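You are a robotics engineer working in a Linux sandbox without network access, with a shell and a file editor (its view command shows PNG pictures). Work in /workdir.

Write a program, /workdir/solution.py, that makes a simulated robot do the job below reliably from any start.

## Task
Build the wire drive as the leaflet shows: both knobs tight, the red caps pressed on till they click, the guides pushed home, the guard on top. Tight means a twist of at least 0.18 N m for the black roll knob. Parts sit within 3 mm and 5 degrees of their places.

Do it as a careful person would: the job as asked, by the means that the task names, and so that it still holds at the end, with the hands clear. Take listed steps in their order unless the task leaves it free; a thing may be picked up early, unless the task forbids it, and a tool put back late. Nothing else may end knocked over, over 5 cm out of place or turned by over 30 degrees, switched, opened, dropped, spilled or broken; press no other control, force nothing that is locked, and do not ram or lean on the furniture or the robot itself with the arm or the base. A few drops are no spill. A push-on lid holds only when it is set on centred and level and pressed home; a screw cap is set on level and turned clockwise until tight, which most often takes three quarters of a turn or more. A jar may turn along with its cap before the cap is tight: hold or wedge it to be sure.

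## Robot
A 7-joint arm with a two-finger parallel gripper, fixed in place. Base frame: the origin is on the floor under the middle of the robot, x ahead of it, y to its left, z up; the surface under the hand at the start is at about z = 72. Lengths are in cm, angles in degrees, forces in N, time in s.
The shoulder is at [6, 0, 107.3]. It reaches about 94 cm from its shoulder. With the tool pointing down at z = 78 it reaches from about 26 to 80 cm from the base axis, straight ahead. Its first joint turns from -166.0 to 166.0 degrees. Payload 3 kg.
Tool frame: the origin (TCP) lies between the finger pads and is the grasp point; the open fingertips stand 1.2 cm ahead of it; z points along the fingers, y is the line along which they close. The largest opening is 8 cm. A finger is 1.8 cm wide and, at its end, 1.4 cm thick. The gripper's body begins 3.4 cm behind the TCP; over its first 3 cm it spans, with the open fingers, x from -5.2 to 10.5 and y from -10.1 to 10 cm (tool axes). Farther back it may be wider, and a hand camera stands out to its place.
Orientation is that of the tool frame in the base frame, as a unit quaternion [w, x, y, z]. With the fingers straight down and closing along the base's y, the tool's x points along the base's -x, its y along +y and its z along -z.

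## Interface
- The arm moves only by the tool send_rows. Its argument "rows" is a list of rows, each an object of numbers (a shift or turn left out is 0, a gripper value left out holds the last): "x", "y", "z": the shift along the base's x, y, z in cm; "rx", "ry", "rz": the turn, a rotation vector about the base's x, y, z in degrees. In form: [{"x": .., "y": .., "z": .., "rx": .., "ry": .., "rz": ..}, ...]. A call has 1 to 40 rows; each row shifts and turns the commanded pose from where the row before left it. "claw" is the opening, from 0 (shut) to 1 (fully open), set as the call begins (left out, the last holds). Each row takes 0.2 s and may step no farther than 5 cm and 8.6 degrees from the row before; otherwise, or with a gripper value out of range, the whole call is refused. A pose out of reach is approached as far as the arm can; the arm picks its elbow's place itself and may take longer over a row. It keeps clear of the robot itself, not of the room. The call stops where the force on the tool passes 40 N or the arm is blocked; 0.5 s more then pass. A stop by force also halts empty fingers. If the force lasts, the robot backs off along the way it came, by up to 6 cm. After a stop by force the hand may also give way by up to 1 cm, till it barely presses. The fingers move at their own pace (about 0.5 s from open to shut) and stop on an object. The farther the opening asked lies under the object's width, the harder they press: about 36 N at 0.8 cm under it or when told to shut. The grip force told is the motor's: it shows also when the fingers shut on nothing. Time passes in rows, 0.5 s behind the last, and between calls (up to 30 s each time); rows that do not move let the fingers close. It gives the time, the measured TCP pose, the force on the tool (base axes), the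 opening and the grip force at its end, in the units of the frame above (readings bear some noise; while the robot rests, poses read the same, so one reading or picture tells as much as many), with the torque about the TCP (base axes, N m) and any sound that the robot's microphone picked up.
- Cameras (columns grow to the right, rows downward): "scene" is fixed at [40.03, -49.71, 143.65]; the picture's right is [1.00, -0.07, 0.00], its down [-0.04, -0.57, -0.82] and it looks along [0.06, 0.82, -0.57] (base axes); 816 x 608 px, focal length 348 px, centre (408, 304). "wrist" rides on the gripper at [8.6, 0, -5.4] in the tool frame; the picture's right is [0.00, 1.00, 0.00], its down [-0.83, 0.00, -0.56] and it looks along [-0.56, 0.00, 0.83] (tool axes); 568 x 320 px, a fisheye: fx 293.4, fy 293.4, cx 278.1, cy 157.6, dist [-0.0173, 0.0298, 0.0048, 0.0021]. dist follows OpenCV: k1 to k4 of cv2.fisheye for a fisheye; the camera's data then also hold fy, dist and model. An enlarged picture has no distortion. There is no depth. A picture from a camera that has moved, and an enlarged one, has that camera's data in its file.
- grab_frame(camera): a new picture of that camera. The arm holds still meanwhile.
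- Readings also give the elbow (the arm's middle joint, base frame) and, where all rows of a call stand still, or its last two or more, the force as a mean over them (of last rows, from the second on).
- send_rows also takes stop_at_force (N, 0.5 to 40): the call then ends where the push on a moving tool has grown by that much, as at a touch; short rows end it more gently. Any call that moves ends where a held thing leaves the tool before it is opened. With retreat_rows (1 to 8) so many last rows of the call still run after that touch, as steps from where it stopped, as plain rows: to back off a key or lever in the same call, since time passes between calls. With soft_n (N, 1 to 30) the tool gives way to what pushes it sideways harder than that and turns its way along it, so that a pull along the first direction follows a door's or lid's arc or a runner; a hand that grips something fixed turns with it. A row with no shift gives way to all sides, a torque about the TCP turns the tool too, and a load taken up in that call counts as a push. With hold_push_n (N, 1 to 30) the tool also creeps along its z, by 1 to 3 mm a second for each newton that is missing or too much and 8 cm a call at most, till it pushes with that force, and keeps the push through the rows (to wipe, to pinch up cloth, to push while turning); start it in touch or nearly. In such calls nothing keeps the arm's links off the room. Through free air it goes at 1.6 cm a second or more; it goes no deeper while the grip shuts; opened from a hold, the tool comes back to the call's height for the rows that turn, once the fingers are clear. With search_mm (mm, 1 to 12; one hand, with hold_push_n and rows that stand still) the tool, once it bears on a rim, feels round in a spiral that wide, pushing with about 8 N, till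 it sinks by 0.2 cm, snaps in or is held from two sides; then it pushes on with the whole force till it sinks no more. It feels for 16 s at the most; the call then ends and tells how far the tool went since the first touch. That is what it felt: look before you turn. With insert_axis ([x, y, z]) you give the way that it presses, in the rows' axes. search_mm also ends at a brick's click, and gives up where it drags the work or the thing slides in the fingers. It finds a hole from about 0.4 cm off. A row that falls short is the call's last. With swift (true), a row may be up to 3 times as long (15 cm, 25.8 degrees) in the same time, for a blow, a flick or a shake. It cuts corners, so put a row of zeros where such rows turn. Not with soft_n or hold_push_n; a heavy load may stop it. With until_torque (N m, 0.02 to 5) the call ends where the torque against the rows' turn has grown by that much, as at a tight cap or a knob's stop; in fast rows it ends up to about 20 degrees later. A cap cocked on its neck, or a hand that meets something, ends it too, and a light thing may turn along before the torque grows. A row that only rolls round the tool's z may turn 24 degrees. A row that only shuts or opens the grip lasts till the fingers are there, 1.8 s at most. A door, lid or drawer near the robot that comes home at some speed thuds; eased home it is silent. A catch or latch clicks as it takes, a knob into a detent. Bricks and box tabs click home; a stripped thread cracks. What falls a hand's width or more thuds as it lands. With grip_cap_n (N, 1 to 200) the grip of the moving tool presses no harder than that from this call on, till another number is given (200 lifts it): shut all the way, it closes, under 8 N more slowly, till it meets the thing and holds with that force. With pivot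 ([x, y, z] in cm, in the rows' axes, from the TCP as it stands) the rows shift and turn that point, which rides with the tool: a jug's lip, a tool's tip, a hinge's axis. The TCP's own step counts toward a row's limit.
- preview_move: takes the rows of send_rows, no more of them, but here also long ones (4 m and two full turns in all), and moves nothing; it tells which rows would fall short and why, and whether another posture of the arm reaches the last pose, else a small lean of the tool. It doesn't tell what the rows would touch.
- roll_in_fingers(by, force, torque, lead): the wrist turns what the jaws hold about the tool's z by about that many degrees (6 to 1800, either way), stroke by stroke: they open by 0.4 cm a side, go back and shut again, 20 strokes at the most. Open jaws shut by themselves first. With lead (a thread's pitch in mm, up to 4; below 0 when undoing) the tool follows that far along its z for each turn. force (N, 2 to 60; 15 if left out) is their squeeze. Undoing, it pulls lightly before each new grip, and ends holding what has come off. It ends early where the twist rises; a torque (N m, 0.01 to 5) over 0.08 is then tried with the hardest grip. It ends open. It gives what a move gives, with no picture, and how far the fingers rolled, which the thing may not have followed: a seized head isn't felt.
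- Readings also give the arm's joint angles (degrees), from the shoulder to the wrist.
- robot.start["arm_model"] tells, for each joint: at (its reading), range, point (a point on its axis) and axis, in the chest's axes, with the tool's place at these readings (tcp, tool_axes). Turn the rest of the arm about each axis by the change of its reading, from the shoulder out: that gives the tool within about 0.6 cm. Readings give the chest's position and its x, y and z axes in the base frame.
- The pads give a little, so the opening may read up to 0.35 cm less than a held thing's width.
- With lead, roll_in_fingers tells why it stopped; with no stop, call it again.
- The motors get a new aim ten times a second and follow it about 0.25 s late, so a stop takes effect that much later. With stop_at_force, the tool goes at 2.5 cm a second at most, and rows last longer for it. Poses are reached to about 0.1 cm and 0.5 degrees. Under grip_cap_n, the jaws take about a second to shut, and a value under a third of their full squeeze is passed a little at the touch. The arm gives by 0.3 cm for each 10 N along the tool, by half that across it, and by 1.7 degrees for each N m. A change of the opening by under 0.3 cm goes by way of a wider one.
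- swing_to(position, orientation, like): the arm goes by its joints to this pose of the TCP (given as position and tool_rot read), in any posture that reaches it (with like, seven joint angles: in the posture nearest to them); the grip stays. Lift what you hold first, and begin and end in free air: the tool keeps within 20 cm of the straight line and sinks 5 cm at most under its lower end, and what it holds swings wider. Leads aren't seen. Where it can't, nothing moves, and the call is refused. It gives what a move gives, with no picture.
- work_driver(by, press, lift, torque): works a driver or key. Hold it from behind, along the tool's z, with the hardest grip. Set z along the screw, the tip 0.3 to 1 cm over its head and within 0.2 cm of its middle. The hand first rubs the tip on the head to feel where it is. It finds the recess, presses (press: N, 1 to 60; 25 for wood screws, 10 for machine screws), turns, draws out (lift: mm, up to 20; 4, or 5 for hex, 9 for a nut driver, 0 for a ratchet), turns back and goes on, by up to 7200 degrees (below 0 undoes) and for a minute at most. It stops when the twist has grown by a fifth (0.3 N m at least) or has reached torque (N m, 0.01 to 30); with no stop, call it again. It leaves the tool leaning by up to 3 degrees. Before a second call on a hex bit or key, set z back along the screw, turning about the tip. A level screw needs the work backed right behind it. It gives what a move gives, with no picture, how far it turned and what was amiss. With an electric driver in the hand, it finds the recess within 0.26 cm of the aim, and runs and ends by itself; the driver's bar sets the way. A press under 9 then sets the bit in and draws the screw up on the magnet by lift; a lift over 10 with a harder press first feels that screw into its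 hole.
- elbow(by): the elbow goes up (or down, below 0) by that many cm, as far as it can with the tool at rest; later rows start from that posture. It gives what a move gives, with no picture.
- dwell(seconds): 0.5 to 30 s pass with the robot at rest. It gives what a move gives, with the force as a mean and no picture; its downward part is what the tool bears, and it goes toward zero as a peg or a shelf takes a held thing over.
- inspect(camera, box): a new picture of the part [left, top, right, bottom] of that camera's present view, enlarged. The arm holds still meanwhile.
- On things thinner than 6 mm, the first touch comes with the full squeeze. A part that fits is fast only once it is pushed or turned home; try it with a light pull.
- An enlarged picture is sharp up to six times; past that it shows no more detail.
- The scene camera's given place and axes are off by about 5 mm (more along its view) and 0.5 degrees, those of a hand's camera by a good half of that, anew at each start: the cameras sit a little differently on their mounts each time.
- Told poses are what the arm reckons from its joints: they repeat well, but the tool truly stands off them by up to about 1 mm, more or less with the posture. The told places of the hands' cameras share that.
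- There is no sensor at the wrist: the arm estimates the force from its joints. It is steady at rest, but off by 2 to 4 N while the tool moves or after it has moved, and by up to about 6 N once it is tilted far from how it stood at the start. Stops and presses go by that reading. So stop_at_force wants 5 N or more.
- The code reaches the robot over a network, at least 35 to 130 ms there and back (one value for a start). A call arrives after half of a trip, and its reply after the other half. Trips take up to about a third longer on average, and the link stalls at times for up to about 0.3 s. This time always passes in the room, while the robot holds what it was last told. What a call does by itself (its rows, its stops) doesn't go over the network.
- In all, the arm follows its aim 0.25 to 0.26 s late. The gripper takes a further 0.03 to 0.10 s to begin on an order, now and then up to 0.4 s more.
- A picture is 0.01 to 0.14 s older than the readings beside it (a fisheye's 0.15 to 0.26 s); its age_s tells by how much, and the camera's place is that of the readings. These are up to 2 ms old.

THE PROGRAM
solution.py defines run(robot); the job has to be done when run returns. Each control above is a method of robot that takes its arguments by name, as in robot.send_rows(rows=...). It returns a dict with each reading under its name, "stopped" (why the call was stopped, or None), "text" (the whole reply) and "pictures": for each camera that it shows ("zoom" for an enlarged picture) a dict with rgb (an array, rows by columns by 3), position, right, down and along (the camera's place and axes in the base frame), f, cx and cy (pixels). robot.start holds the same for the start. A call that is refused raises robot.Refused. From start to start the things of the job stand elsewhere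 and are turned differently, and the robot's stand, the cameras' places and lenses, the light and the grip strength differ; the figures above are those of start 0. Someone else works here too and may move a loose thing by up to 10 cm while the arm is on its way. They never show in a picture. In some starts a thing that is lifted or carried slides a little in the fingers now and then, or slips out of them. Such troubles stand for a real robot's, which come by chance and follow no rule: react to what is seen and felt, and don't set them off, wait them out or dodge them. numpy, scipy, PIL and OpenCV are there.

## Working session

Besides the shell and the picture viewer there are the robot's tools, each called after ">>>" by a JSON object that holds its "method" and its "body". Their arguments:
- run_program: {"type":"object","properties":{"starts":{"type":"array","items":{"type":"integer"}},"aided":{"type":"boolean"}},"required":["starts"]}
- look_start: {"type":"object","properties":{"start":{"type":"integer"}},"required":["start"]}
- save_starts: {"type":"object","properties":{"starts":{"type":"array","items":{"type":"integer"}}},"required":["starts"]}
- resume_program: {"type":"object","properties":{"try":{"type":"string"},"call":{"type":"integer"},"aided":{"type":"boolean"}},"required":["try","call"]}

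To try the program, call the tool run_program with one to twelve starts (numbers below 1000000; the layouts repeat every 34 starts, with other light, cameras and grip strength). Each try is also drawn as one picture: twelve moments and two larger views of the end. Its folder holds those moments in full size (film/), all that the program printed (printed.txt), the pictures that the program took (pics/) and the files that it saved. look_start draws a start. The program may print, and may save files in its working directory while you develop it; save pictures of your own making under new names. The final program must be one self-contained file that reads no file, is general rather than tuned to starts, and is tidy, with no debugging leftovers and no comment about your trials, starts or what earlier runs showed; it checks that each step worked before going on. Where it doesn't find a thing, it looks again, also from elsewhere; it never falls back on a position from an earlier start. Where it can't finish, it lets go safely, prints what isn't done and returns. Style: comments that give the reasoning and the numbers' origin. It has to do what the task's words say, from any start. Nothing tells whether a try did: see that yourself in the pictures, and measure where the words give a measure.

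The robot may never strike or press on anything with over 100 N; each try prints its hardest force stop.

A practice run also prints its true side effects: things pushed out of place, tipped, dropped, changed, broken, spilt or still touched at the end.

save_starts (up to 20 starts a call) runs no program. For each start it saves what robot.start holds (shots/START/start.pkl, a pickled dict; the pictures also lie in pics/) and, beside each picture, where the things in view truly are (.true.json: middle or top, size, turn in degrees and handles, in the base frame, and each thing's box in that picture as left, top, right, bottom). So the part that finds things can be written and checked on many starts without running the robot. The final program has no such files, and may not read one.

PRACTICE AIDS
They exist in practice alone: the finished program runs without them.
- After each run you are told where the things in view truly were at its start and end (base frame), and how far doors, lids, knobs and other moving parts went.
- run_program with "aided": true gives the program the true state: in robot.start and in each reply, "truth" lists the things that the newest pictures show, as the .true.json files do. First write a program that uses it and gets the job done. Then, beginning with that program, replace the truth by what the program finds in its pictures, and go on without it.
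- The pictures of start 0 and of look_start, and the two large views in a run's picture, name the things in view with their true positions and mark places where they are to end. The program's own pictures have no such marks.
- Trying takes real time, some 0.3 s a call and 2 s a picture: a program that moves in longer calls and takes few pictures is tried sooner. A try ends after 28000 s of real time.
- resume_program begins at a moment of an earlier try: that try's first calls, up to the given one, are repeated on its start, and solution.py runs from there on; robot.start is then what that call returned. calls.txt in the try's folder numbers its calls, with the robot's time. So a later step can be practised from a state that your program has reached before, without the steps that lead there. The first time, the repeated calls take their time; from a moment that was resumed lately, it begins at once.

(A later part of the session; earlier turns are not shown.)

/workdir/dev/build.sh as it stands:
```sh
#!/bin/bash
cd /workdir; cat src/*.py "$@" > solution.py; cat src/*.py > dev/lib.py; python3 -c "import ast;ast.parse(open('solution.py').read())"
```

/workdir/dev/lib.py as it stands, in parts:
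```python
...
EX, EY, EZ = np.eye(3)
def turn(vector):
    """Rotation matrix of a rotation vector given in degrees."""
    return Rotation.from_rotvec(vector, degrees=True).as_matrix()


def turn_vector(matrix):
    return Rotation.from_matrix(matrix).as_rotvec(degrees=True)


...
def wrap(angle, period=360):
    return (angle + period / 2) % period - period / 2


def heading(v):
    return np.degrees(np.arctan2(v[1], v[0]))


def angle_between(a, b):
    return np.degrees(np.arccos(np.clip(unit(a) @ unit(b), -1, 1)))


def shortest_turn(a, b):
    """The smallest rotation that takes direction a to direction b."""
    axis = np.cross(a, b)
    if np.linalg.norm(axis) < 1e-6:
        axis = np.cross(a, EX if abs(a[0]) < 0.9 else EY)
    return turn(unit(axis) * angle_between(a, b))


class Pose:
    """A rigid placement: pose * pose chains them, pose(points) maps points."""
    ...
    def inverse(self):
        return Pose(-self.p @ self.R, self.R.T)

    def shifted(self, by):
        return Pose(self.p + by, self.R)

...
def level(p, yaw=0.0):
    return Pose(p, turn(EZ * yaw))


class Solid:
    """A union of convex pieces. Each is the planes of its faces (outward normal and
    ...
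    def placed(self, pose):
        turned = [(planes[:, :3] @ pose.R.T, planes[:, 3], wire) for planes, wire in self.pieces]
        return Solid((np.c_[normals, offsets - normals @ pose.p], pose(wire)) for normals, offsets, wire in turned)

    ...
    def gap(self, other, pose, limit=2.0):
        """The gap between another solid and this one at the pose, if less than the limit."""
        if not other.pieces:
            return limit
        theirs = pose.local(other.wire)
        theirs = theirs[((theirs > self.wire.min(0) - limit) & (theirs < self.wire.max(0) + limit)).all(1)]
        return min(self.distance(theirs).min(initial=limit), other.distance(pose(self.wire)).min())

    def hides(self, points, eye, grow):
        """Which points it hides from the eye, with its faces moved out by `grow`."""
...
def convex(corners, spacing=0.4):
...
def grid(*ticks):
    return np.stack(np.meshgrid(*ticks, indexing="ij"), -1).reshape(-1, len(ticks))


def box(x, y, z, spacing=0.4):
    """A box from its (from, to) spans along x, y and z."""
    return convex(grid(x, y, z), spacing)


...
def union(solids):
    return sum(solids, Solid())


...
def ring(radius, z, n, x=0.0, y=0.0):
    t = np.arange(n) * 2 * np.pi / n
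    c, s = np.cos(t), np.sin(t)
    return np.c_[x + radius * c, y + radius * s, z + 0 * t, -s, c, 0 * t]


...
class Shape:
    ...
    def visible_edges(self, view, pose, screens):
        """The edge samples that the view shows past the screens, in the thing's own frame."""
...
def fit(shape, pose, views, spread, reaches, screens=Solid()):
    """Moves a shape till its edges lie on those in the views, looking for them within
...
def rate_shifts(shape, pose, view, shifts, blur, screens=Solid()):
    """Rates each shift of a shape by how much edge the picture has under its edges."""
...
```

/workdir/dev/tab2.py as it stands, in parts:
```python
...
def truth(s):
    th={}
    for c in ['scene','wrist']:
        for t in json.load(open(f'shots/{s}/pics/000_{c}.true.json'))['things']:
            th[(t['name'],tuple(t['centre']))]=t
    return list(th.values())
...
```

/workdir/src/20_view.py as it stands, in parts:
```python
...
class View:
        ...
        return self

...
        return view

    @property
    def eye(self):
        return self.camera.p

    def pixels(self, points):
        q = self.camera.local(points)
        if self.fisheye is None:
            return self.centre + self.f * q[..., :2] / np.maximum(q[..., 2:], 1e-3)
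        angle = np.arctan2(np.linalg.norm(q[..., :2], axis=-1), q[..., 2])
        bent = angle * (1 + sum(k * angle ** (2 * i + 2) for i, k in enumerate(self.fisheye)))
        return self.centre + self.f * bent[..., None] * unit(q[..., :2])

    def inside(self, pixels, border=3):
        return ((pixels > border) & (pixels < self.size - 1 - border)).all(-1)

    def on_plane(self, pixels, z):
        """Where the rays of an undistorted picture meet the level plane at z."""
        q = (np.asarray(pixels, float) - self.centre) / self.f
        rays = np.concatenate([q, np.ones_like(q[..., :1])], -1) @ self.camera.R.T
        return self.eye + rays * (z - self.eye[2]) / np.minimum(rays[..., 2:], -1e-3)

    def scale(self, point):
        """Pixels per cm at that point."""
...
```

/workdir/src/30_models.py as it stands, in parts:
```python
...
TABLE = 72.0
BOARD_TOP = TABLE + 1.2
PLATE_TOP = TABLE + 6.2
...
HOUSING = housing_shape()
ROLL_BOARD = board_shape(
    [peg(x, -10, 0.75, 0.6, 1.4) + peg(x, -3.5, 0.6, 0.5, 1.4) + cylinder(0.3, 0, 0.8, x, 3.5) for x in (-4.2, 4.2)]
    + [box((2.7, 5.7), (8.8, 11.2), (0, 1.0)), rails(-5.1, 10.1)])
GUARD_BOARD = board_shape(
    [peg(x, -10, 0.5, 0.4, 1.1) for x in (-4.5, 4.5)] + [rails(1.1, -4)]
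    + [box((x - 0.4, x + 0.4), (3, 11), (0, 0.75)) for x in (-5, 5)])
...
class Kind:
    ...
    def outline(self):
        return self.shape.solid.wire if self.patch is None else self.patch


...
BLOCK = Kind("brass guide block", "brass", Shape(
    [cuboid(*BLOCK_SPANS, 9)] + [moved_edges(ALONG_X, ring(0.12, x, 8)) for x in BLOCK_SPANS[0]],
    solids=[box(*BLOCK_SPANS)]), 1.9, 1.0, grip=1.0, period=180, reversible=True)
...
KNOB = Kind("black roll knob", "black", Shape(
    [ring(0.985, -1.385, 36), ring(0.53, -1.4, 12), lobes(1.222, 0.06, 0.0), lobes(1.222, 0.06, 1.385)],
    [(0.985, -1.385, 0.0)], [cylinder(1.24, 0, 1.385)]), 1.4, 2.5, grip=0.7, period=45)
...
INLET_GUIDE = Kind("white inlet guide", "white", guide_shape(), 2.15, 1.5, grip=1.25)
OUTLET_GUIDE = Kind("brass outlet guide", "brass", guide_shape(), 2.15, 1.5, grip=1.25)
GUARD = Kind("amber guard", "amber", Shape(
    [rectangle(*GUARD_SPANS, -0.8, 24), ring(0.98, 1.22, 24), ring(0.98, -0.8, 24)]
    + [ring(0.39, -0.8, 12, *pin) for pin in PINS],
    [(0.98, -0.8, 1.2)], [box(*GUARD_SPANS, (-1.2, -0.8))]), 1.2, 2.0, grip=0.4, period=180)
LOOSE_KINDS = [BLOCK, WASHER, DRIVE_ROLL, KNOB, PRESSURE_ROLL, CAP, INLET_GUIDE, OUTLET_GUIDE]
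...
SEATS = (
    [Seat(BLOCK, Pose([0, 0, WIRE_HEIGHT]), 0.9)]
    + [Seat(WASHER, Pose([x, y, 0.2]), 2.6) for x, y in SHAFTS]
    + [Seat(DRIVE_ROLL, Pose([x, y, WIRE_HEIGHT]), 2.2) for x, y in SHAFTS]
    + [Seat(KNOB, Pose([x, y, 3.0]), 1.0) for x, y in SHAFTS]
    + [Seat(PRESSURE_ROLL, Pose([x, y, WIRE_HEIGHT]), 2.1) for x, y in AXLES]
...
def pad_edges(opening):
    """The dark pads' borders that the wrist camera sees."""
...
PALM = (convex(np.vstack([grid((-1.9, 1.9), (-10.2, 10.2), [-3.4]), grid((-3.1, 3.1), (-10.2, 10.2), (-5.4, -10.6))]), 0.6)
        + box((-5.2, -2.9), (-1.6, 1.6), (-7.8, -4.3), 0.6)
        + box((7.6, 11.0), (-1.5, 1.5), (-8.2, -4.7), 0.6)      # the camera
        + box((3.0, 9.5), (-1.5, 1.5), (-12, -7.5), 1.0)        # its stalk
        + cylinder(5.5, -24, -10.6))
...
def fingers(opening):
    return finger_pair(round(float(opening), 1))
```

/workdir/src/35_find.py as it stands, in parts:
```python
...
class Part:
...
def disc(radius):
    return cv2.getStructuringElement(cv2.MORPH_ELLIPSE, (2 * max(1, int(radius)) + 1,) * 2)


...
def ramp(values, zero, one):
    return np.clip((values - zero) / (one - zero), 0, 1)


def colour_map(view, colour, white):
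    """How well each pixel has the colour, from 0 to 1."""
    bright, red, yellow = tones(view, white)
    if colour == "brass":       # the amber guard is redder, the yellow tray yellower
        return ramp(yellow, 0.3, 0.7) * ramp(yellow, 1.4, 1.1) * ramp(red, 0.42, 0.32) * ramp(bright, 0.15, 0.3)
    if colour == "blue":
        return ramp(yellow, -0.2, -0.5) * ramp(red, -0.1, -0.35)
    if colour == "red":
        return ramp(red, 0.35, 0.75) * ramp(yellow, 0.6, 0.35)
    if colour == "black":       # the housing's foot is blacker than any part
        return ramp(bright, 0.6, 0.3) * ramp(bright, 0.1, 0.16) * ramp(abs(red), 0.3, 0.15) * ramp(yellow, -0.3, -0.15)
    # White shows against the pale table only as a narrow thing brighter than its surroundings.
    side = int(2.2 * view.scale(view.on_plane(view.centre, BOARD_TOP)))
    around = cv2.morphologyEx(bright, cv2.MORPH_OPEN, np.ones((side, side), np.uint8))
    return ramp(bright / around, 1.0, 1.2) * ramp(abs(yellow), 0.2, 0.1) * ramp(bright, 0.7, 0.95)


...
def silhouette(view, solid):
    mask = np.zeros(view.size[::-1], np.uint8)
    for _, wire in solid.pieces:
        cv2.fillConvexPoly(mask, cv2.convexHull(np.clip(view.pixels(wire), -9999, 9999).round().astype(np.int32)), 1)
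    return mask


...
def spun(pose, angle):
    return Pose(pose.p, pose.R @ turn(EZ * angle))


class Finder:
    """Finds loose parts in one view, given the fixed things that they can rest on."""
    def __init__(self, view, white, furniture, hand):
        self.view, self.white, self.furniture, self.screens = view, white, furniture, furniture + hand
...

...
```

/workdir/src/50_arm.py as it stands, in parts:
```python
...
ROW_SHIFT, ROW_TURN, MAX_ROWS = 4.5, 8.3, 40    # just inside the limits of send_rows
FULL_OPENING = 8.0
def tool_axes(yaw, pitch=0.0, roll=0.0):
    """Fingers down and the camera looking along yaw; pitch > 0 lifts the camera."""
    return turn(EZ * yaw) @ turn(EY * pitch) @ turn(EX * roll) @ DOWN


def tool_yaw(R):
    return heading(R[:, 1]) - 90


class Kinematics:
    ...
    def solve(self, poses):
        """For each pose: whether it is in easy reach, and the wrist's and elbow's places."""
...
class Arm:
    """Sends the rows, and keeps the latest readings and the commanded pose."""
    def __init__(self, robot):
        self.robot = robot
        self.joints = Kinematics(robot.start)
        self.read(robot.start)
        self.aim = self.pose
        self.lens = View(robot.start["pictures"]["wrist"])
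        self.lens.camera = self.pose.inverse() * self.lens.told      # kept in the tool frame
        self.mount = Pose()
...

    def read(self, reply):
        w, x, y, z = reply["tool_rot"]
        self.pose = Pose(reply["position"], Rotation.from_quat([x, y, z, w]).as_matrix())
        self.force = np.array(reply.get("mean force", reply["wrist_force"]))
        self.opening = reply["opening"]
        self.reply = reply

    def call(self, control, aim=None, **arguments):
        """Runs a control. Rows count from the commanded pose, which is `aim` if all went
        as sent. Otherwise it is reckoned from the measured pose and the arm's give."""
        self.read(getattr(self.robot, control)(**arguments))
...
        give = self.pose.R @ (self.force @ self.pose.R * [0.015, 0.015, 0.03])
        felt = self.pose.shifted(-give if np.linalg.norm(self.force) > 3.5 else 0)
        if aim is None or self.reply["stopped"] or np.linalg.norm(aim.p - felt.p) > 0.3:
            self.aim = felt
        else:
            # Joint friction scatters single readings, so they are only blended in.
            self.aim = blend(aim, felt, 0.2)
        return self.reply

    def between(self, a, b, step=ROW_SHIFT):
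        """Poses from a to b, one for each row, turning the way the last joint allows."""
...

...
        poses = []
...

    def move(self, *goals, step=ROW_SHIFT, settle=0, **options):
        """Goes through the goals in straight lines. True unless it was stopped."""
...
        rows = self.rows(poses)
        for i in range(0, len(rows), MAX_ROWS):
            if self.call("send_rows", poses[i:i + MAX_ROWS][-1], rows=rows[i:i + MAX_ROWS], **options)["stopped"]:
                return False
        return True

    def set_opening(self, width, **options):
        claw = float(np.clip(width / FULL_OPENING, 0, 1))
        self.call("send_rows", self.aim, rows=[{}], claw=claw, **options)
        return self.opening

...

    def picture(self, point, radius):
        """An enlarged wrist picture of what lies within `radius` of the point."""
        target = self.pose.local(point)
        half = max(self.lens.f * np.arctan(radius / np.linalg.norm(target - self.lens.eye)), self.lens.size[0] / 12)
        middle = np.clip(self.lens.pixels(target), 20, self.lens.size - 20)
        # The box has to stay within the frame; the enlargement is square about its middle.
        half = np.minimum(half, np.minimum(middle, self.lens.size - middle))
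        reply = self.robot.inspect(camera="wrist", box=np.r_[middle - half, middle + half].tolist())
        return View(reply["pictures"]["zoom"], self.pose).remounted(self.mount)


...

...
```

View /workdir/v/a.png

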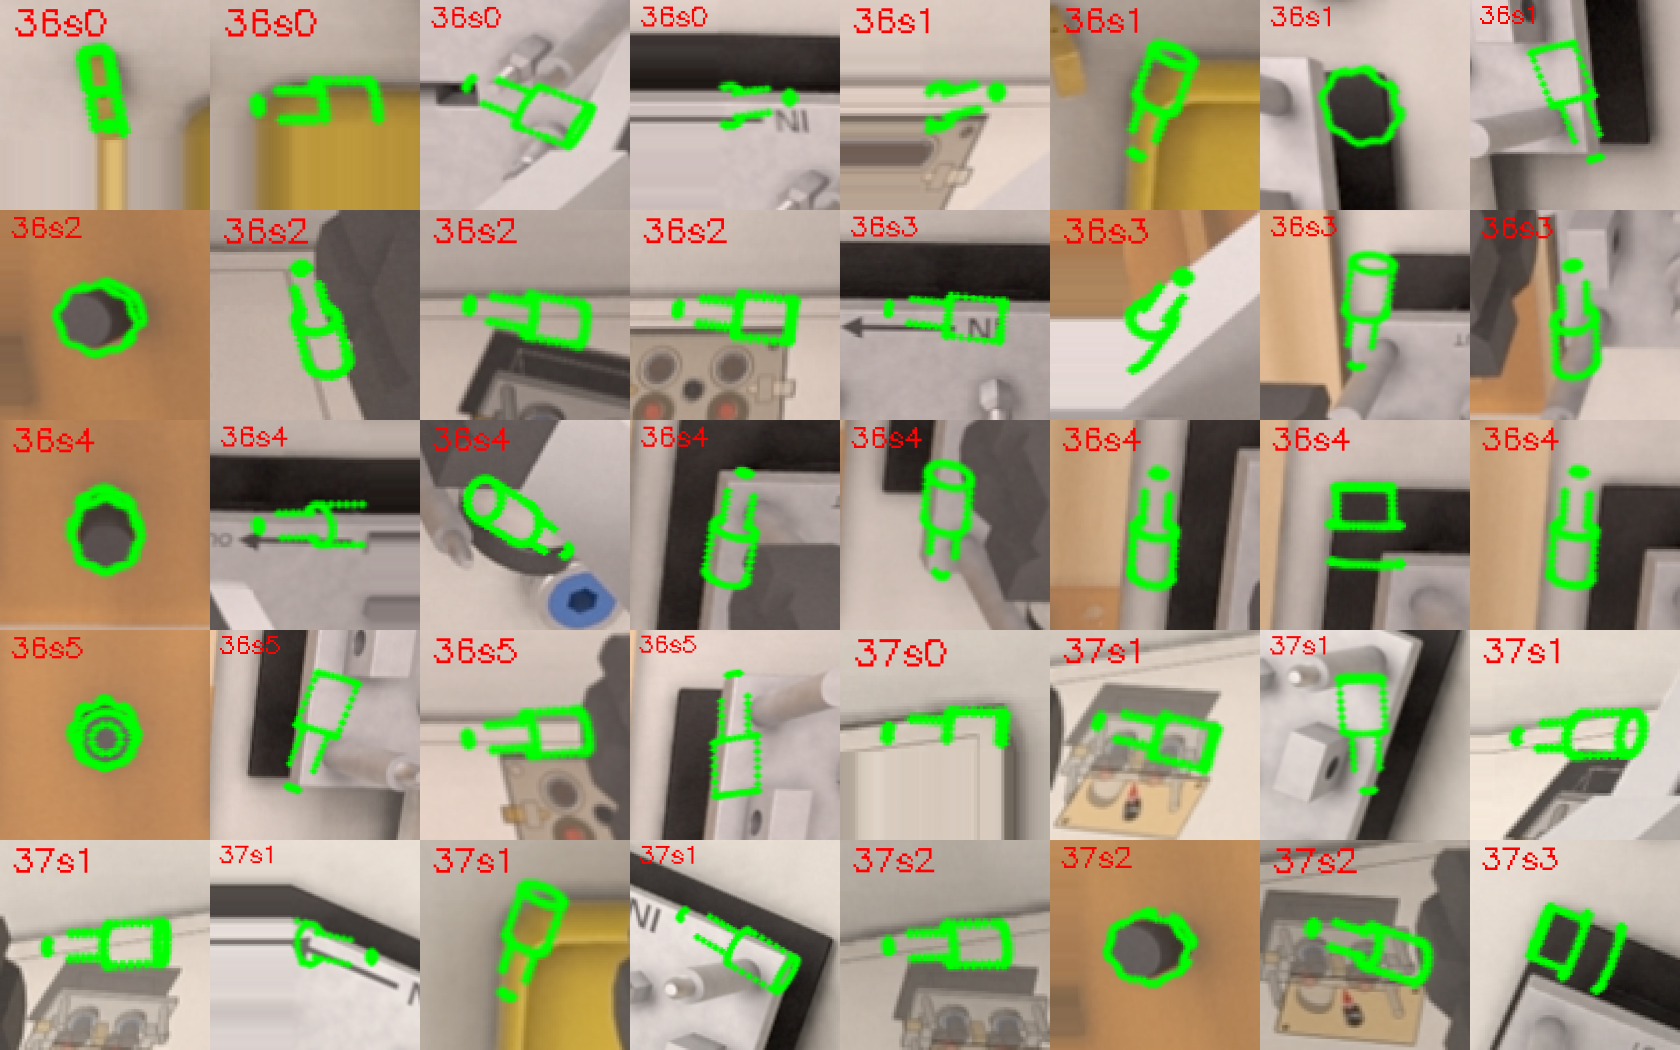

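```bash
cd /workdir
python3 - <<'E'
s=open('/workdir/src/20_view.py').read()
s=s.replace('''    @property
    def eye(self):''','''    def within(self, frame):
        """The same picture, with the camera's place given in another frame."""
        view = copy(self)
        view.camera = frame.inverse() * self.camera
        return view

    @property
    def eye(self):''')
open('/workdir/src/20_view.py','w').write(s)
s=open('/workdir/src/35_find.py').read()
s=s.replace("* ramp(bright, 0.5, 0.7)","* ramp(bright, 0.7, 0.95)")
s=s.replace("self.hand = silhouette(view, hand)","self.hand = cv2.dilate(silhouette(view, hand), disc(6))")
open('/workdir/src/35_find.py','w').write(s)
s=open('/workdir/src/50_arm.py').read()
s=s.replace('''        self.mount = Pose()
        self.sounds = []
''','''        self.mount = Pose()
        self.heard = ""
''').replace('''        self.read(getattr(self.robot, control)(**arguments))
''','''        self.read(getattr(self.robot, control)(**arguments))
        self.heard += self.reply["text"]
''')
a=s.index('    def move('); b=s.index('    def set_opening')
s=s[:a]+'''    def path(self, start, goals, step=ROW_SHIFT):
        """One pose for each row. It waits a row at each corner, which the arm would cut."""
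        poses = []
        for a, b in zip([start, *goals], goals):
            if not alike(a, b, 0.002, 0.02):
                poses += poses[-1:] + self.between(a, b, step)
        return poses or [goals[-1]]

    def move(self, *goals, step=ROW_SHIFT, settle=0, **options):
        """Goes through the goals in straight lines. True unless it was stopped."""
        poses = self.path(self.aim, goals, step) + [goals[-1]] * settle
        rows = self.rows(poses)
        for i in range(0, len(rows), MAX_ROWS):
            if self.call("send_rows", poses[i:i + MAX_ROWS][-1], rows=rows[i:i + MAX_ROWS], **options)["stopped"]:
                return False
        return True

'''+s[b:]
s=s.replace('''    def picture(self, point, radius):''','''    @property
    def hand(self):
        return (fingers(self.opening) + Solid(PALM.pieces[:1])).placed(self.pose)

    def calibrate(self):
        """The camera sits up to 0.8 cm off its told place. The pads, which it always sees, say how."""
        self.mount = Pose()
        view, pads = self.picture(self.pose(EZ * 0.3), 6.5).within(self.pose), pad_edges(self.opening)
        shifts = grid(*[np.arange(-0.96, 0.97, 0.08)] * 3)
        rough = Pose(shifts[rate_shifts(pads, Pose(), view, shifts, 0.06).argmax()])
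        found, agreement = fit(pads, rough, [view], [1, 1, 1, 0, 0, 0], [0.2, 0.12, 0.06, 0.05])
        self.mount = found.inverse()
        return agreement

    def picture(self, point, radius):''')
s+='''

def alike(a, b, distance, angle):
    return np.linalg.norm(a.p - b.p) < distance and np.linalg.norm(turn_vector(a.R @ b.R.T)) < angle
'''
open('/workdir/src/50_arm.py','w').write(s)
E
cat > src/55_plan.py <<'E'


# ---------------------------------------------------------------------------
# Planning: where the hand fits
# ---------------------------------------------------------------------------

TABLE_TOP = box((-300, 300), (-300, 300), (TABLE - 5, TABLE), 1000)
PICK_PLAY, RELEASE_PLAY = 0.9, 0.45      # how much wider than the part the jaws open
LOOK_HEIGHT = 5.0                        # of the last look above a grasp


class Bench:
    """What is known to be on the table."""

    def __init__(self):
        self.housing = None
        self.boards = Solid()
        self.leaflet = Solid()
        self.clutter = Solid()
        self.loose = []         # parts as last seen; some may turn out to be none
        self.done = []          # seats that hold their parts

    @property
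    def fitted(self):
        return union(seat.kind.shape.solid.placed(self.housing * seat.pose) for seat in self.done)

    @property
    def drive(self):
        return HOUSING.solid.placed(self.housing) + self.fitted

    @property
    def furniture(self):
        return TABLE_TOP + self.boards + self.drive + self.leaflet

    def wanted(self, kind):
        return sum(seat.kind is kind and seat not in self.done for seat in SEATS)

    def likeliest(self, kind):
        return sorted((part for part in self.loose if part.kind is kind), key=lambda part: -part.score)

    def obstacles(self, but=None):
        parts = [part for kind in LOOSE_KINDS + [GUARD] for i, part in enumerate(self.likeliest(kind))
                 if part is not but and (i < self.wanted(kind) or part.score > 0.7)]
        return self.furniture + self.clutter + union(part.solid for part in parts)


@dataclass(eq=False)
class Hold:
    """A part in the fingers: its pose in the tool frame and its width there."""
    kind: Kind
    pose: Pose
    width: float

    @property
    def solid(self):
        return self.kind.shape.solid.placed(self.pose)


class Planner:
    """Chooses poses of the hand that are within reach and clear of the things around."""

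    def __init__(self, arm, obstacles):
        self.arm, self.obstacles = arm, obstacles

    def reachable(self, poses):
        """Which poses the arm reaches with its wrist and forearm clear."""
        if not poses:
            return np.zeros(0, bool)
        ok, wrist, elbow = self.arm.joints.solve(poses)
        return ok & (self.obstacles.distance(wrist) > 8) & (self.obstacles.distance((2 * wrist + elbow) / 3) > 7)

    def crowding(self, pose, opening):
        """A cost for how near the hand comes to things; infinite where it doesn't fit."""
        near = self.obstacles.near(pose(-EZ * 1.0), 6)
        tips = fingers(opening).gap(near, pose)
        if tips < 0.06:
            return np.inf
        palm = PALM.gap(self.obstacles.near(pose([[0, 0, -7], [0, 0, -16]]), 14), pose)
        if palm < 0.2:
            return np.inf
        # The fingertips are meant to come close to what is under them, but not to what is beside them.
        sides = fingers(opening).gap(near, pose.shifted(EZ * 0.35))
        return 10 * max(0, 0.4 - sides) + 2 * max(0, 1.2 - palm) ** 2

    def best(self, options, judge, enough=12):
        """The cheapest of the (cost, pose, ...) options, once `judge` has added its own cost to
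        those within reach. It stops when no later one can win or it has seen enough."""
        options = sorted(options, key=lambda option: option[0])
        best, good = (np.inf, None), 0
        for start in range(0, len(options), 150):
            batch = options[start:start + 150]
            for option in compress(batch, self.reachable([option[1] for option in batch])):
                if option[0] >= best[0] or good >= enough:
                    return best
                cost = option[0] + judge(*option[1:])
                good += np.isfinite(cost)
                if cost < best[0]:
                    best = (cost, *option[1:])
        return best

    def effort(self, pose):
        """A small cost for leaning and for turning the wrist towards its limits."""
        roll = abs(pose.R[2, 1])
        twist = abs(self.arm.joints.twist(pose) - self.arm.joints.bearing(pose.p) - 45)
        return (angle_between(pose.axis, -EZ) / 35) ** 2 + 8 * roll + 0.2 * twist / 90 + max(0, twist - 135) / 10

    def blind(self, pose, part):
        """The share of a part that the camera would not see from there."""
        points = part.pose(0.7 * part.kind.outline[::4]) + EZ * 0.6
        return self.obstacles.hides(points, pose(self.arm.lens.eye), 0).mean()

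    def viewpoint(self, point, distances, yaw, pitches=(0, 15, -15, 30, -30)):
        """A pose from which the camera looks freely at the point, its yaw near the one asked."""
        options = []
        for distance, pitch, aside in grid(distances, pitches, np.arange(-180, 180, 30)):
            R = tool_axes(yaw + aside, pitch)
            pose = Pose(point - R @ self.arm.lens.camera([0, 0, distance]), R)
            cost = (distance - distances[0]) / 4 + abs(pitch - pitches[0]) / 15 + abs(aside) / 90
            options.append((cost + self.effort(Pose(pose.p, tool_axes(yaw + aside))), pose))
        around = point + np.vstack([ring(r, 0.8, 8)[:, :3] for r in (1.0, 2.5)])
        around = around[self.obstacles.distance(around) > 0.05]
        hand = PALM + fingers(FULL_OPENING)

        def judge(pose):
            if hand.gap(self.obstacles, pose) < 1.5:
                return np.inf
            return 12 * self.obstacles.hides(around, pose(self.arm.lens.eye), 0).sum() / 16

        return self.best(options, judge, 40)[1]

    def route(self, goal, load):
        """Corners of the lowest free way to the goal: up, across, and down again."""
        start, joints, moving = self.arm.aim, self.arm.joints, PALM + fingers(self.arm.opening) + load
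        lowest = max(start.p[2], goal.p[2])
        # A way round for where the straight line passes too near the robot or too far from it.
        bearing = (joints.bearing(start.p) + joints.bearing(goal.p)) / 2
        middle = joints.shoulder + 48 * turn(EZ * bearing) @ EX
        corners = [goal]
        for height in lowest + np.array([0, 3, 6, 9, 12, 16, 20, 26]):
            up, down, via = (Pose([*p[:2], height], R) for p, R in (
                (start.p, start.R), (goal.p, goal.R), (middle, tool_axes((joints.twist(start) + joints.twist(goal)) / 2))))
            for corners in ([down], [via, down]):
                poses = self.arm.path(up, corners, 2.5)
                if all(moving.gap(self.obstacles.near(pose(-EZ * 8), 22), pose) > 1.2 for pose in poses) \
                        and self.reachable(poses).all():
                    return [up, *corners, goal]
        return [up, *corners, goal]

    # Grasps

    def grasps(self, part):
        """Ways to take a part, as (cost, tool pose, hold, key). Holds with one key are
        the same but for a spin that the part's symmetry makes up for."""
        kind = part.kind
        keyed = kind.period if kind.period >= 60 else 10
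        spins = range(0, 360, 90 if kind is BLOCK else 10)
        ends = [np.eye(3), turn(EX * 180)] if kind.reversible else [np.eye(3)]
        for pose in (Pose(part.pose.p, part.pose.R @ end) for end in ends):
            if kind.reversible and pose.axis[2] < -0.3:
                continue
            for spin, pitch in grid(spins, np.arange(-175, 181, 5)):
                R = tool_axes(spin, pitch)
                if -(pose.R @ R)[2, 2] < np.cos(np.radians(53)) or abs((pose.R @ R)[2, 1]) > 0.4:
                    continue
                width = 1.6 if kind is BLOCK and spin % 180 else kind.width
                for depth in (0.35, 0.55, 0.75, 0.9, 1.05):
                    hand = Pose(EZ * kind.grip - depth * R[:, 2], R)
                    cost = self.effort(pose * hand) + 2.5 * (depth - 0.35) ** 2
                    yield cost, pose * hand, Hold(kind, hand.inverse(), width), (spin % keyed, pitch, depth)

    def pick(self, part, outlook):
        """The grasp that is best for taking the part and for what `outlook` says of the hold."""
        known = {}

        def judge(pose, hold, key):
            if known.get(key) == np.inf:
                return np.inf
            cost = self.crowding(pose, hold.width + PICK_PLAY)
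            if np.isfinite(cost) and key not in known:
                known[key] = outlook(hold)
            return cost + known.get(key, 0) + 3 * self.blind(pose.shifted(EZ * LOOK_HEIGHT), part)

        return self.best(self.grasps(part), judge, 60)[:3]

    def placing(self, hold, goal, run):
        """The best (cost, tool pose, part pose) for putting the held part at the goal."""
        kind = hold.kind
        # A knob has to sit on the wrist's own axis to be screwed on; the others may be a little askew.
        askew = angle_between(hold.pose.axis, -EZ)
        if kind not in (INLET_GUIDE, OUTLET_GUIDE, GUARD) and askew > (4 if kind is KNOB else 26):
            return np.inf, None, None
        options = []
        for spin in np.arange(0, 360, kind.period if kind.period >= 60 else 5):
            pose = spun(goal, spin) * hold.pose.inverse()
            if angle_between(pose.axis, -EZ) < 53 and abs(pose.R[2, 1]) < 0.4:
                options.append((self.effort(pose), pose, spun(goal, spin)))

        def judge(pose, _):
            if not self.reachable([pose.shifted((run + 0.6) * goal.axis + EZ * 4)])[0]:
                return np.inf
            return self.crowding(pose, hold.width + RELEASE_PLAY)

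        return (*self.best(options, judge, 30), None)[:3]
E
cat > src/70_build.py <<'E'


# ---------------------------------------------------------------------------
# Building
# ---------------------------------------------------------------------------

class Builder:
    def __init__(self, robot):
        self.arm = Arm(robot)
        self.bench = Bench()
        self.white = None
        self.hold = None

    def planner(self, but=None):
        return Planner(self.arm, self.bench.obstacles(but))

    def travel(self, goal, but=None, **options):
        load = self.hold.solid if self.hold else Solid()
        self.arm.move(*self.planner(but).route(goal, load), settle=1, **options)
        return alike(self.arm.pose, goal, 0.6, 3)

    def approach(self, goal, force=8, step=0.5):
        """A slow move that ends at a touch. Gives how far it is from the goal."""
        self.arm.move(goal, step=step, stop_at_force=force)
        return np.linalg.norm(goal.p - self.arm.pose.p)

    # Looking

    def finder(self, view):
        return Finder(view, self.white, self.bench.furniture, self.arm.hand)

    def look_at(self, part):
        """The part as a picture from here shows it, if it is still about there."""
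        view = self.arm.picture(part.pose.p, 4.0)
        found = self.finder(view).parts([part.kind.colour], lambda point: np.linalg.norm((point - part.pose.p)[:2]) < 4.5)
        found = [other for other in found if other.kind is part.kind]
        return min(found, key=lambda other: np.linalg.norm(other.pose.p - part.pose.p), default=None)

    def measure_housing(self, view, spread=0.3):
        screens = self.arm.hand + self.bench.fitted + (self.hold.solid.placed(self.arm.pose) if self.hold else Solid())
        ticks = np.arange(-1.5 * spread, 1.5 * spread + 0.01, 0.08)
        shifts = grid(ticks, ticks, np.arange(-0.24, 0.25, 0.08))
        pose = self.bench.housing
        pose = pose.shifted(shifts[rate_shifts(HOUSING, pose, view, shifts, 0.05, screens).argmax()])
        pose, agreement = fit(HOUSING, pose, [view], [0.2, 0.2, 0.2, 0.15, 0.15, 0.5], [0.15, 0.1, 0.06, 0.04, 0.04], screens)
        if agreement > 0.45:
            self.bench.housing = pose
        return agreement

    def measure_hold(self, view):
        """Finds how the part really sits between the pads, which leave it free along x and z and about y."""
        hold, view, screens = self.hold, view.within(self.arm.pose), fingers(self.arm.opening)
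        kind, ticks = hold.kind, np.arange(-0.8, 0.81, 0.08)
        shifts = grid(ticks, [0], ticks)
        guesses = []
        for tilt in (0, -8, 8, -16, 16):
            pose = Pose(hold.pose.p, turn(EY * tilt) @ hold.pose.R)
            rating = rate_shifts(kind.shape, pose, view, shifts, 0.05, screens) - 0.04 * np.linalg.norm(shifts, axis=1)
            guesses.append((rating.max(), pose.shifted(shifts[rating.argmax()])))
        starts = [hold.pose] + [pose for _, pose in sorted(guesses, key=lambda guess: -guess[0])[:2]]
        spins = (0, 15, 30) if kind is KNOB else (0,)
        fits = [fit(kind.shape, spun(start, spin), [view], [0.2, 0.05, 0.2, 3, 5, 5], [0.15, 0.1, 0.06, 0.04, 0.03], screens)
                for start in starts for spin in spins]
        pose, agreement = max(fits, key=lambda found: found[1])
        if agreement > 0.4:
            hold.pose = pose
        return agreement

    # Taking

    def take(self, part, pose, hold):
        arm = self.arm
        above = pose.shifted(EZ * LOOK_HEIGHT)
        self.travel(above, part, claw=(hold.width + PICK_PLAY) / FULL_OPENING)
        seen = self.look_at(part)
        if seen is None:
            return False
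        # The same grasp on the part as it is now seen.
        was = pose * hold.pose
        axis = seen.pose.axis * np.sign(seen.pose.axis @ was.axis)
        now = Pose(seen.pose.p, shortest_turn(was.axis, axis) @ was.R)
        if part.kind.period >= 60:
            off = heading(now.R.T @ seen.pose.R[:, 0])
            now = spun(now, wrap(off, part.kind.period))
        pose = now * hold.pose.inverse()
        arm.move(pose.shifted(EZ * (LOOK_HEIGHT - 1.2)))
        if self.approach(pose) > 0.3:
            arm.move(above)
            return False
        hold.pose = arm.pose.inverse() * now
        hold.pose.p[1] = -(hold.pose.R @ (EZ * part.kind.grip))[1]
        width = arm.set_opening(0)
        if abs(width - hold.width) > 0.4:
            arm.set_opening(hold.width + PICK_PLAY)
            arm.move(above)
            return False
        self.hold = hold
        self.bench.loose.remove(part)
        arm.move(arm.aim.shifted(EZ * 2), step=1.0)
        arm.move(above, settle=1)
        self.measure_hold(arm.picture(arm.pose(hold.pose.p), 3.0))
        return True

    # Fitting

    def line_up(self, seat, goal, gap, radius):
        """Measures housing and part in one picture. Gives the tool pose that seats the part."""
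        local = self.bench.housing.inverse() * goal
        view = self.arm.picture(self.arm.pose(self.hold.pose.p) - gap * goal.axis / 2, radius)
        before = self.hold.pose
        self.measure_hold(view)
        self.measure_housing(view)
        goal = self.bench.housing * local
        if self.hold.kind.period < 60:      # a round part's spin is of no account
            self.hold.pose = Pose(self.hold.pose.p, shortest_turn(before.axis, self.hold.pose.axis) @ before.R)
        return goal * self.hold.pose.inverse(), goal

    def install(self, seat):
        arm = self.arm
        _, pose, goal = self.planner().placing(self.hold, self.bench.housing * seat.pose, seat.run)
        out = goal.axis * (seat.run + 0.5)
        self.travel(pose.shifted(out + EZ * 4))
        pose, goal = self.line_up(seat, goal, 6, 9)
        arm.move(pose.shifted(out), step=1.5, settle=1)
        pose, goal = self.line_up(seat, goal, 2, 5.5)
        arm.move(pose.shifted(out - 0.2 * goal.axis), settle=1)
        return self.insert(seat, pose, goal)
E
cat > dev/aid.py <<'E'


# ---- development only ----
import pickle,time
np.set_printoptions(suppress=True,precision=3,linewidth=170)
LOG=[]
def log(*a): print(f"[{LOG[0].arm.reply.get('t',0):6.1f}]",*a,flush=True)
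def ps(P): return f"{P.p.round(3)} {turn_vector(P.R).round(1)}"
PICS=[]
_pic=Arm.picture
def _picture(self,point,radius):
    v=_pic(self,point,radius); b=LOG[0]; v.n=len(PICS); PICS.append(v); v.marks=[]; v.opening=self.opening; return v
Arm.picture=_picture
def dump_pics():
    for v in PICS:
        im=(255*(v.rgb/255.)**.75).astype(np.uint8).copy()
        for px,col in v.marks:
            for u in px: cv2.circle(im,tuple((u*16).astype(int).tolist()),12,col,-1,cv2.LINE_AA,4)
        cv2.imwrite(f'm{v.n:03d}.jpg',im[...,::-1])
    pickle.dump([dict(rgb=v.rgb,f=v.f,c=v.centre,cam=(v.camera.p,v.camera.R),tool=(v.tool.p,v.tool.R),opening=v.opening,note=getattr(v,'note',{})) for v in PICS],open('views.pkl','wb'))
def mark(v,shape,pose,screens,col): v.marks.append((v.pixels(pose(shape.visible_edges(v,pose,screens)[:,:3])),col))
def note(v,**k): v.note={**getattr(v,'note',{}),**k}
def wrap_method(cls,name,after):
    old=getattr(cls,name)
    def new(self,*a,**k):
        t=time.process_time(); r=old(self,*a,**k); after(self,r,time.process_time()-t,*a,**k); return r
    setattr(cls,name,new)
def _mh(b,r,dt,view,*a,**k):
    H=b.bench.housing; log(f'  housing #{view.n} a={r:.2f}',ps(H)); mark(view,HOUSING,H,b.arm.hand+b.bench.fitted+(b.hold.solid.placed(b.arm.pose) if b.hold else Solid()),(0,255,0)); note(view,housing=(H.p,H.R),done=len(b.bench.done))
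wrap_method(Builder,'measure_housing',_mh)
def _mo(b,r,dt,view,*a,**k):
    h=b.hold
    if h is None: return
    log(f'  hold #{view.n} a={r:.2f} open {b.arm.opening}',h.pose.p.round(3),'axis',h.pose.axis.round(3),'spin',round(heading(h.pose.R[:,0]),1)); mark(view,h.kind.shape,b.arm.pose*h.pose,b.arm.hand,(255,0,255)); note(view,hold=(h.kind.name,h.pose.p,h.pose.R))
wrap_method(Builder,'measure_hold',_mo)
def _fp(f,r,dt,*a,**k):
    log(f"  found #{getattr(f.view,'n','?')} {dt:.1f}s",[(p.kind.name.split()[0][:3]+p.kind.name.split()[-1],round(p.score,2),p.pose.p.round(2).tolist(),round(angle_between(p.pose.axis,EZ))) for p in r[:8]])
    for p in r: mark(f.view,p.kind.shape,p.pose,Solid(),(0,255,255))
wrap_method(Finder,'parts',_fp)
def _call(a,r,dt,control,aim=None,**k):
    n=len(k.pop('rows',[])); extra=[l for l in r['text'].split('\n') if any(w in l.lower() for w in('sound','click','crack','thud','stop','rolled','felt','sank','went','short'))]
    if r['stopped'] or extra or VERBOSE: log(f'   {control} n={n}',k,'->',a.pose.p.round(3),'err',None if aim is None else (a.pose.p-aim.p).round(3),'F',a.force.round(1),'M',r['moment'],'op',a.opening,'|',r['stopped'],extra)
wrap_method(Arm,'call',_call)
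VERBOSE=True
def truth_bench(b,T):
    B=b.bench
    for t in T:
        c=np.array(t['centre'],float)
        if 'housing' in t['name']: B.housing=level([*c[:2],PLATE_TOP],t['yaw'])*Pose([0,-2.85,0])
        elif t['name']=='roll board': B.boards+=ROLL_BOARD.solid.placed(level([*c[:2],BOARD_TOP],t['yaw']))
        elif t['name']=='guard board': B.boards+=GUARD_BOARD.solid.placed(level([*c[:2],BOARD_TOP],t['yaw']))
        elif 'leaflet' in t['name']: B.leaflet=convex(np.vstack([grid((-21,21),(-9.7,9.7),[0]),grid((-21,21),(4,9.7),[26.5])]),2).placed(level([*c[:2],TABLE],t['yaw']))
        for k in LOOSE_KINDS+[GUARD]:
            if k.name==t['name']: B.loose.append(Part(k,Pose(c,turn(EZ*t['yaw'])@turn(EX*t['tilt'])),1.))
E
cat > dev/x1.py <<'E'
def insert(self,seat,pose,goal):
    arm=self.arm; kind=seat.kind
    def depth(): return (goal.local(arm.pose(self.hold.pose.p))).round(3)
    log('  before',depth())
    self.approach(pose.shifted(-0.15*goal.axis),force=8,step=.3); log('  after',depth())
    if depth()[2]>.25:
        arm.call('send_rows',rows=[{}]*3,hold_push_n=10,search_mm=2.5,insert_axis=(-goal.axis).tolist()); log(arm.reply['text']); log('  searched',depth())
    if kind is KNOB:
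        for i in range(4):
            arm.call('roll_in_fingers',by=1080,force=15,torque=.3,lead=1.0); log(arm.reply['text']); log('  screwed',depth())
            if arm.reply['stopped']: break
    arm.set_opening(self.hold.width+RELEASE_PLAY); self.hold=None
    arm.move(arm.aim.shifted(EZ*3),step=1.); arm.move(arm.aim.shifted(EZ*4),settle=1)
    v=arm.picture(goal.p,5.5); self.measure_housing(v); G=self.bench.housing*seat.pose
    P,a=max((fit(kind.shape,spun(G,s),[v],[.1,.1,.3,2,2,5],[.2,.15,.1,.05,.04],arm.hand+self.bench.drive) for s in ((0,15,30) if kind is KNOB else (0,))),key=lambda f:f[1]); mark(v,kind.shape,P,arm.hand,(255,0,255)); log('  seated',round(a,2),ps(G.inverse()*P))
    self.bench.done.append(seat); return True
Builder.insert=insert
def run(robot):
    b=Builder(robot); LOG.append(b); arm=b.arm
    try:
        log('calib',arm.calibrate(),arm.mount.p)
        T=list(robot.start['truth']); truth_bench(b,T)
        H=b.bench.housing; g=b.planner().viewpoint(H.p,[36],arm.joints.bearing(H.p),(20,0)); b.travel(g); v=arm.picture(H.p,24)
        T+=[t for t in arm.reply['truth'] if not any(t['name']==u['name'] and t['centre']==u['centre'] for u in T)]; b.bench=Bench(); truth_bench(b,T); log([t['name'] for t in T])
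        b.measure_housing(v); px=v.rgb.reshape(-1,3).astype(float); sat=1-px.min(1)/px.max(1).clip(1); b.white=np.median(px[(sat<.3)&(px.mean(1)>np.percentile(px.mean(1),50))],0)
        for seat in SEATS[:NSEATS]:
            for attempt in range(2):
                part=b.bench.likeliest(seat.kind)[0]; log('===',seat.kind.name,part.pose.p)
                b.travel(b.planner(part).viewpoint(part.pose.p,[19,23,28],arm.joints.bearing(part.pose.p)),claw=1.); seen=b.look_at(part)
                if seen: part.pose=seen.pose
                t=time.process_time(); pl=b.planner(part); c,pose,hold=pl.pick(part,lambda h:pl.placing(h,b.bench.housing*seat.pose,seat.run)[0])
                log('  plan',round(c,2),pose.p,'yaw',round(tool_yaw(pose.R)),ps(hold.pose),round(time.process_time()-t,1),'s')
                if b.take(part,pose,hold) and b.install(seat): break
    finally: dump_pics()
NSEATS=7
E
dev/build.sh dev/aid.py dev/x1.py && python3 - <<'E'
import sys; sys.path.insert(0,'/workdir/dev')
from tab2 import truth
for s in (13,30): print(s,[(t['name'].split()[-1],t['centre'][:2],t['yaw'],t['tilt']) for t in truth(s)])
E
```

```text
13 [('housing', [60.6, 33.9], 65.0, 0), ('washer', [30.3, 41.2], -45.0, 0), ('roll', [23.4, 38.7], -150.0, 0), ('roll', [59.8, 1.8], -12.0, 0), ('washer', [36.2, 35.2], -45.0, 0), ('roll', [47.7, 60.0], 136.0, 0), ('roll', [65.9, 5.3], 87.0, 0), ('guide', [44.7, 55.1], 45.0, 90), ('guide', [69.2, 10.0], -136.0, 90), ('block', [52.6, 57.4], 57.0, 0), ('guard', [77.3, 17.4], -47.0, 0), ('knob', [54.3, 49.9], 71.0, 0), ('cap', [58.5, 14.4], 105.0, 0), ('knob', [41.4, 36.3], 26.0, 0), ('cap', [43.8, 24.4], -89.0, 0)]
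30 [('housing', [55.0, 42.3], -42.0, 0), ('washer', [26.7, 51.8], -45.0, 0), ('roll', [19.9, 50.1], -134.0, 0), ('roll', [57.8, 8.7], -141.0, 0), ('washer', [32.7, 45.8], -45.0, 0), ('roll', [44.8, 23.8], -7.0, 0), ('roll', [42.9, 34.6], 160.0, 0), ('guide', [41.2, 65.7], 45.0, 90), ('guide', [63.8, 20.8], -136.0, 90), ('block', [26.7, 44.3], -63.0, 0), ('guard', [71.8, 28.3], -46.0, 0), ('knob', [42.6, 73.7], -176.0, 0), ('cap', [69.7, 44.7], 69.0, 0), ('knob', [40.7, 28.1], 3.0, 0), ('cap', [60.1, 25.6], -129.0, 0), ('board', [36.8, 55.9], -45.0, 0)]
```

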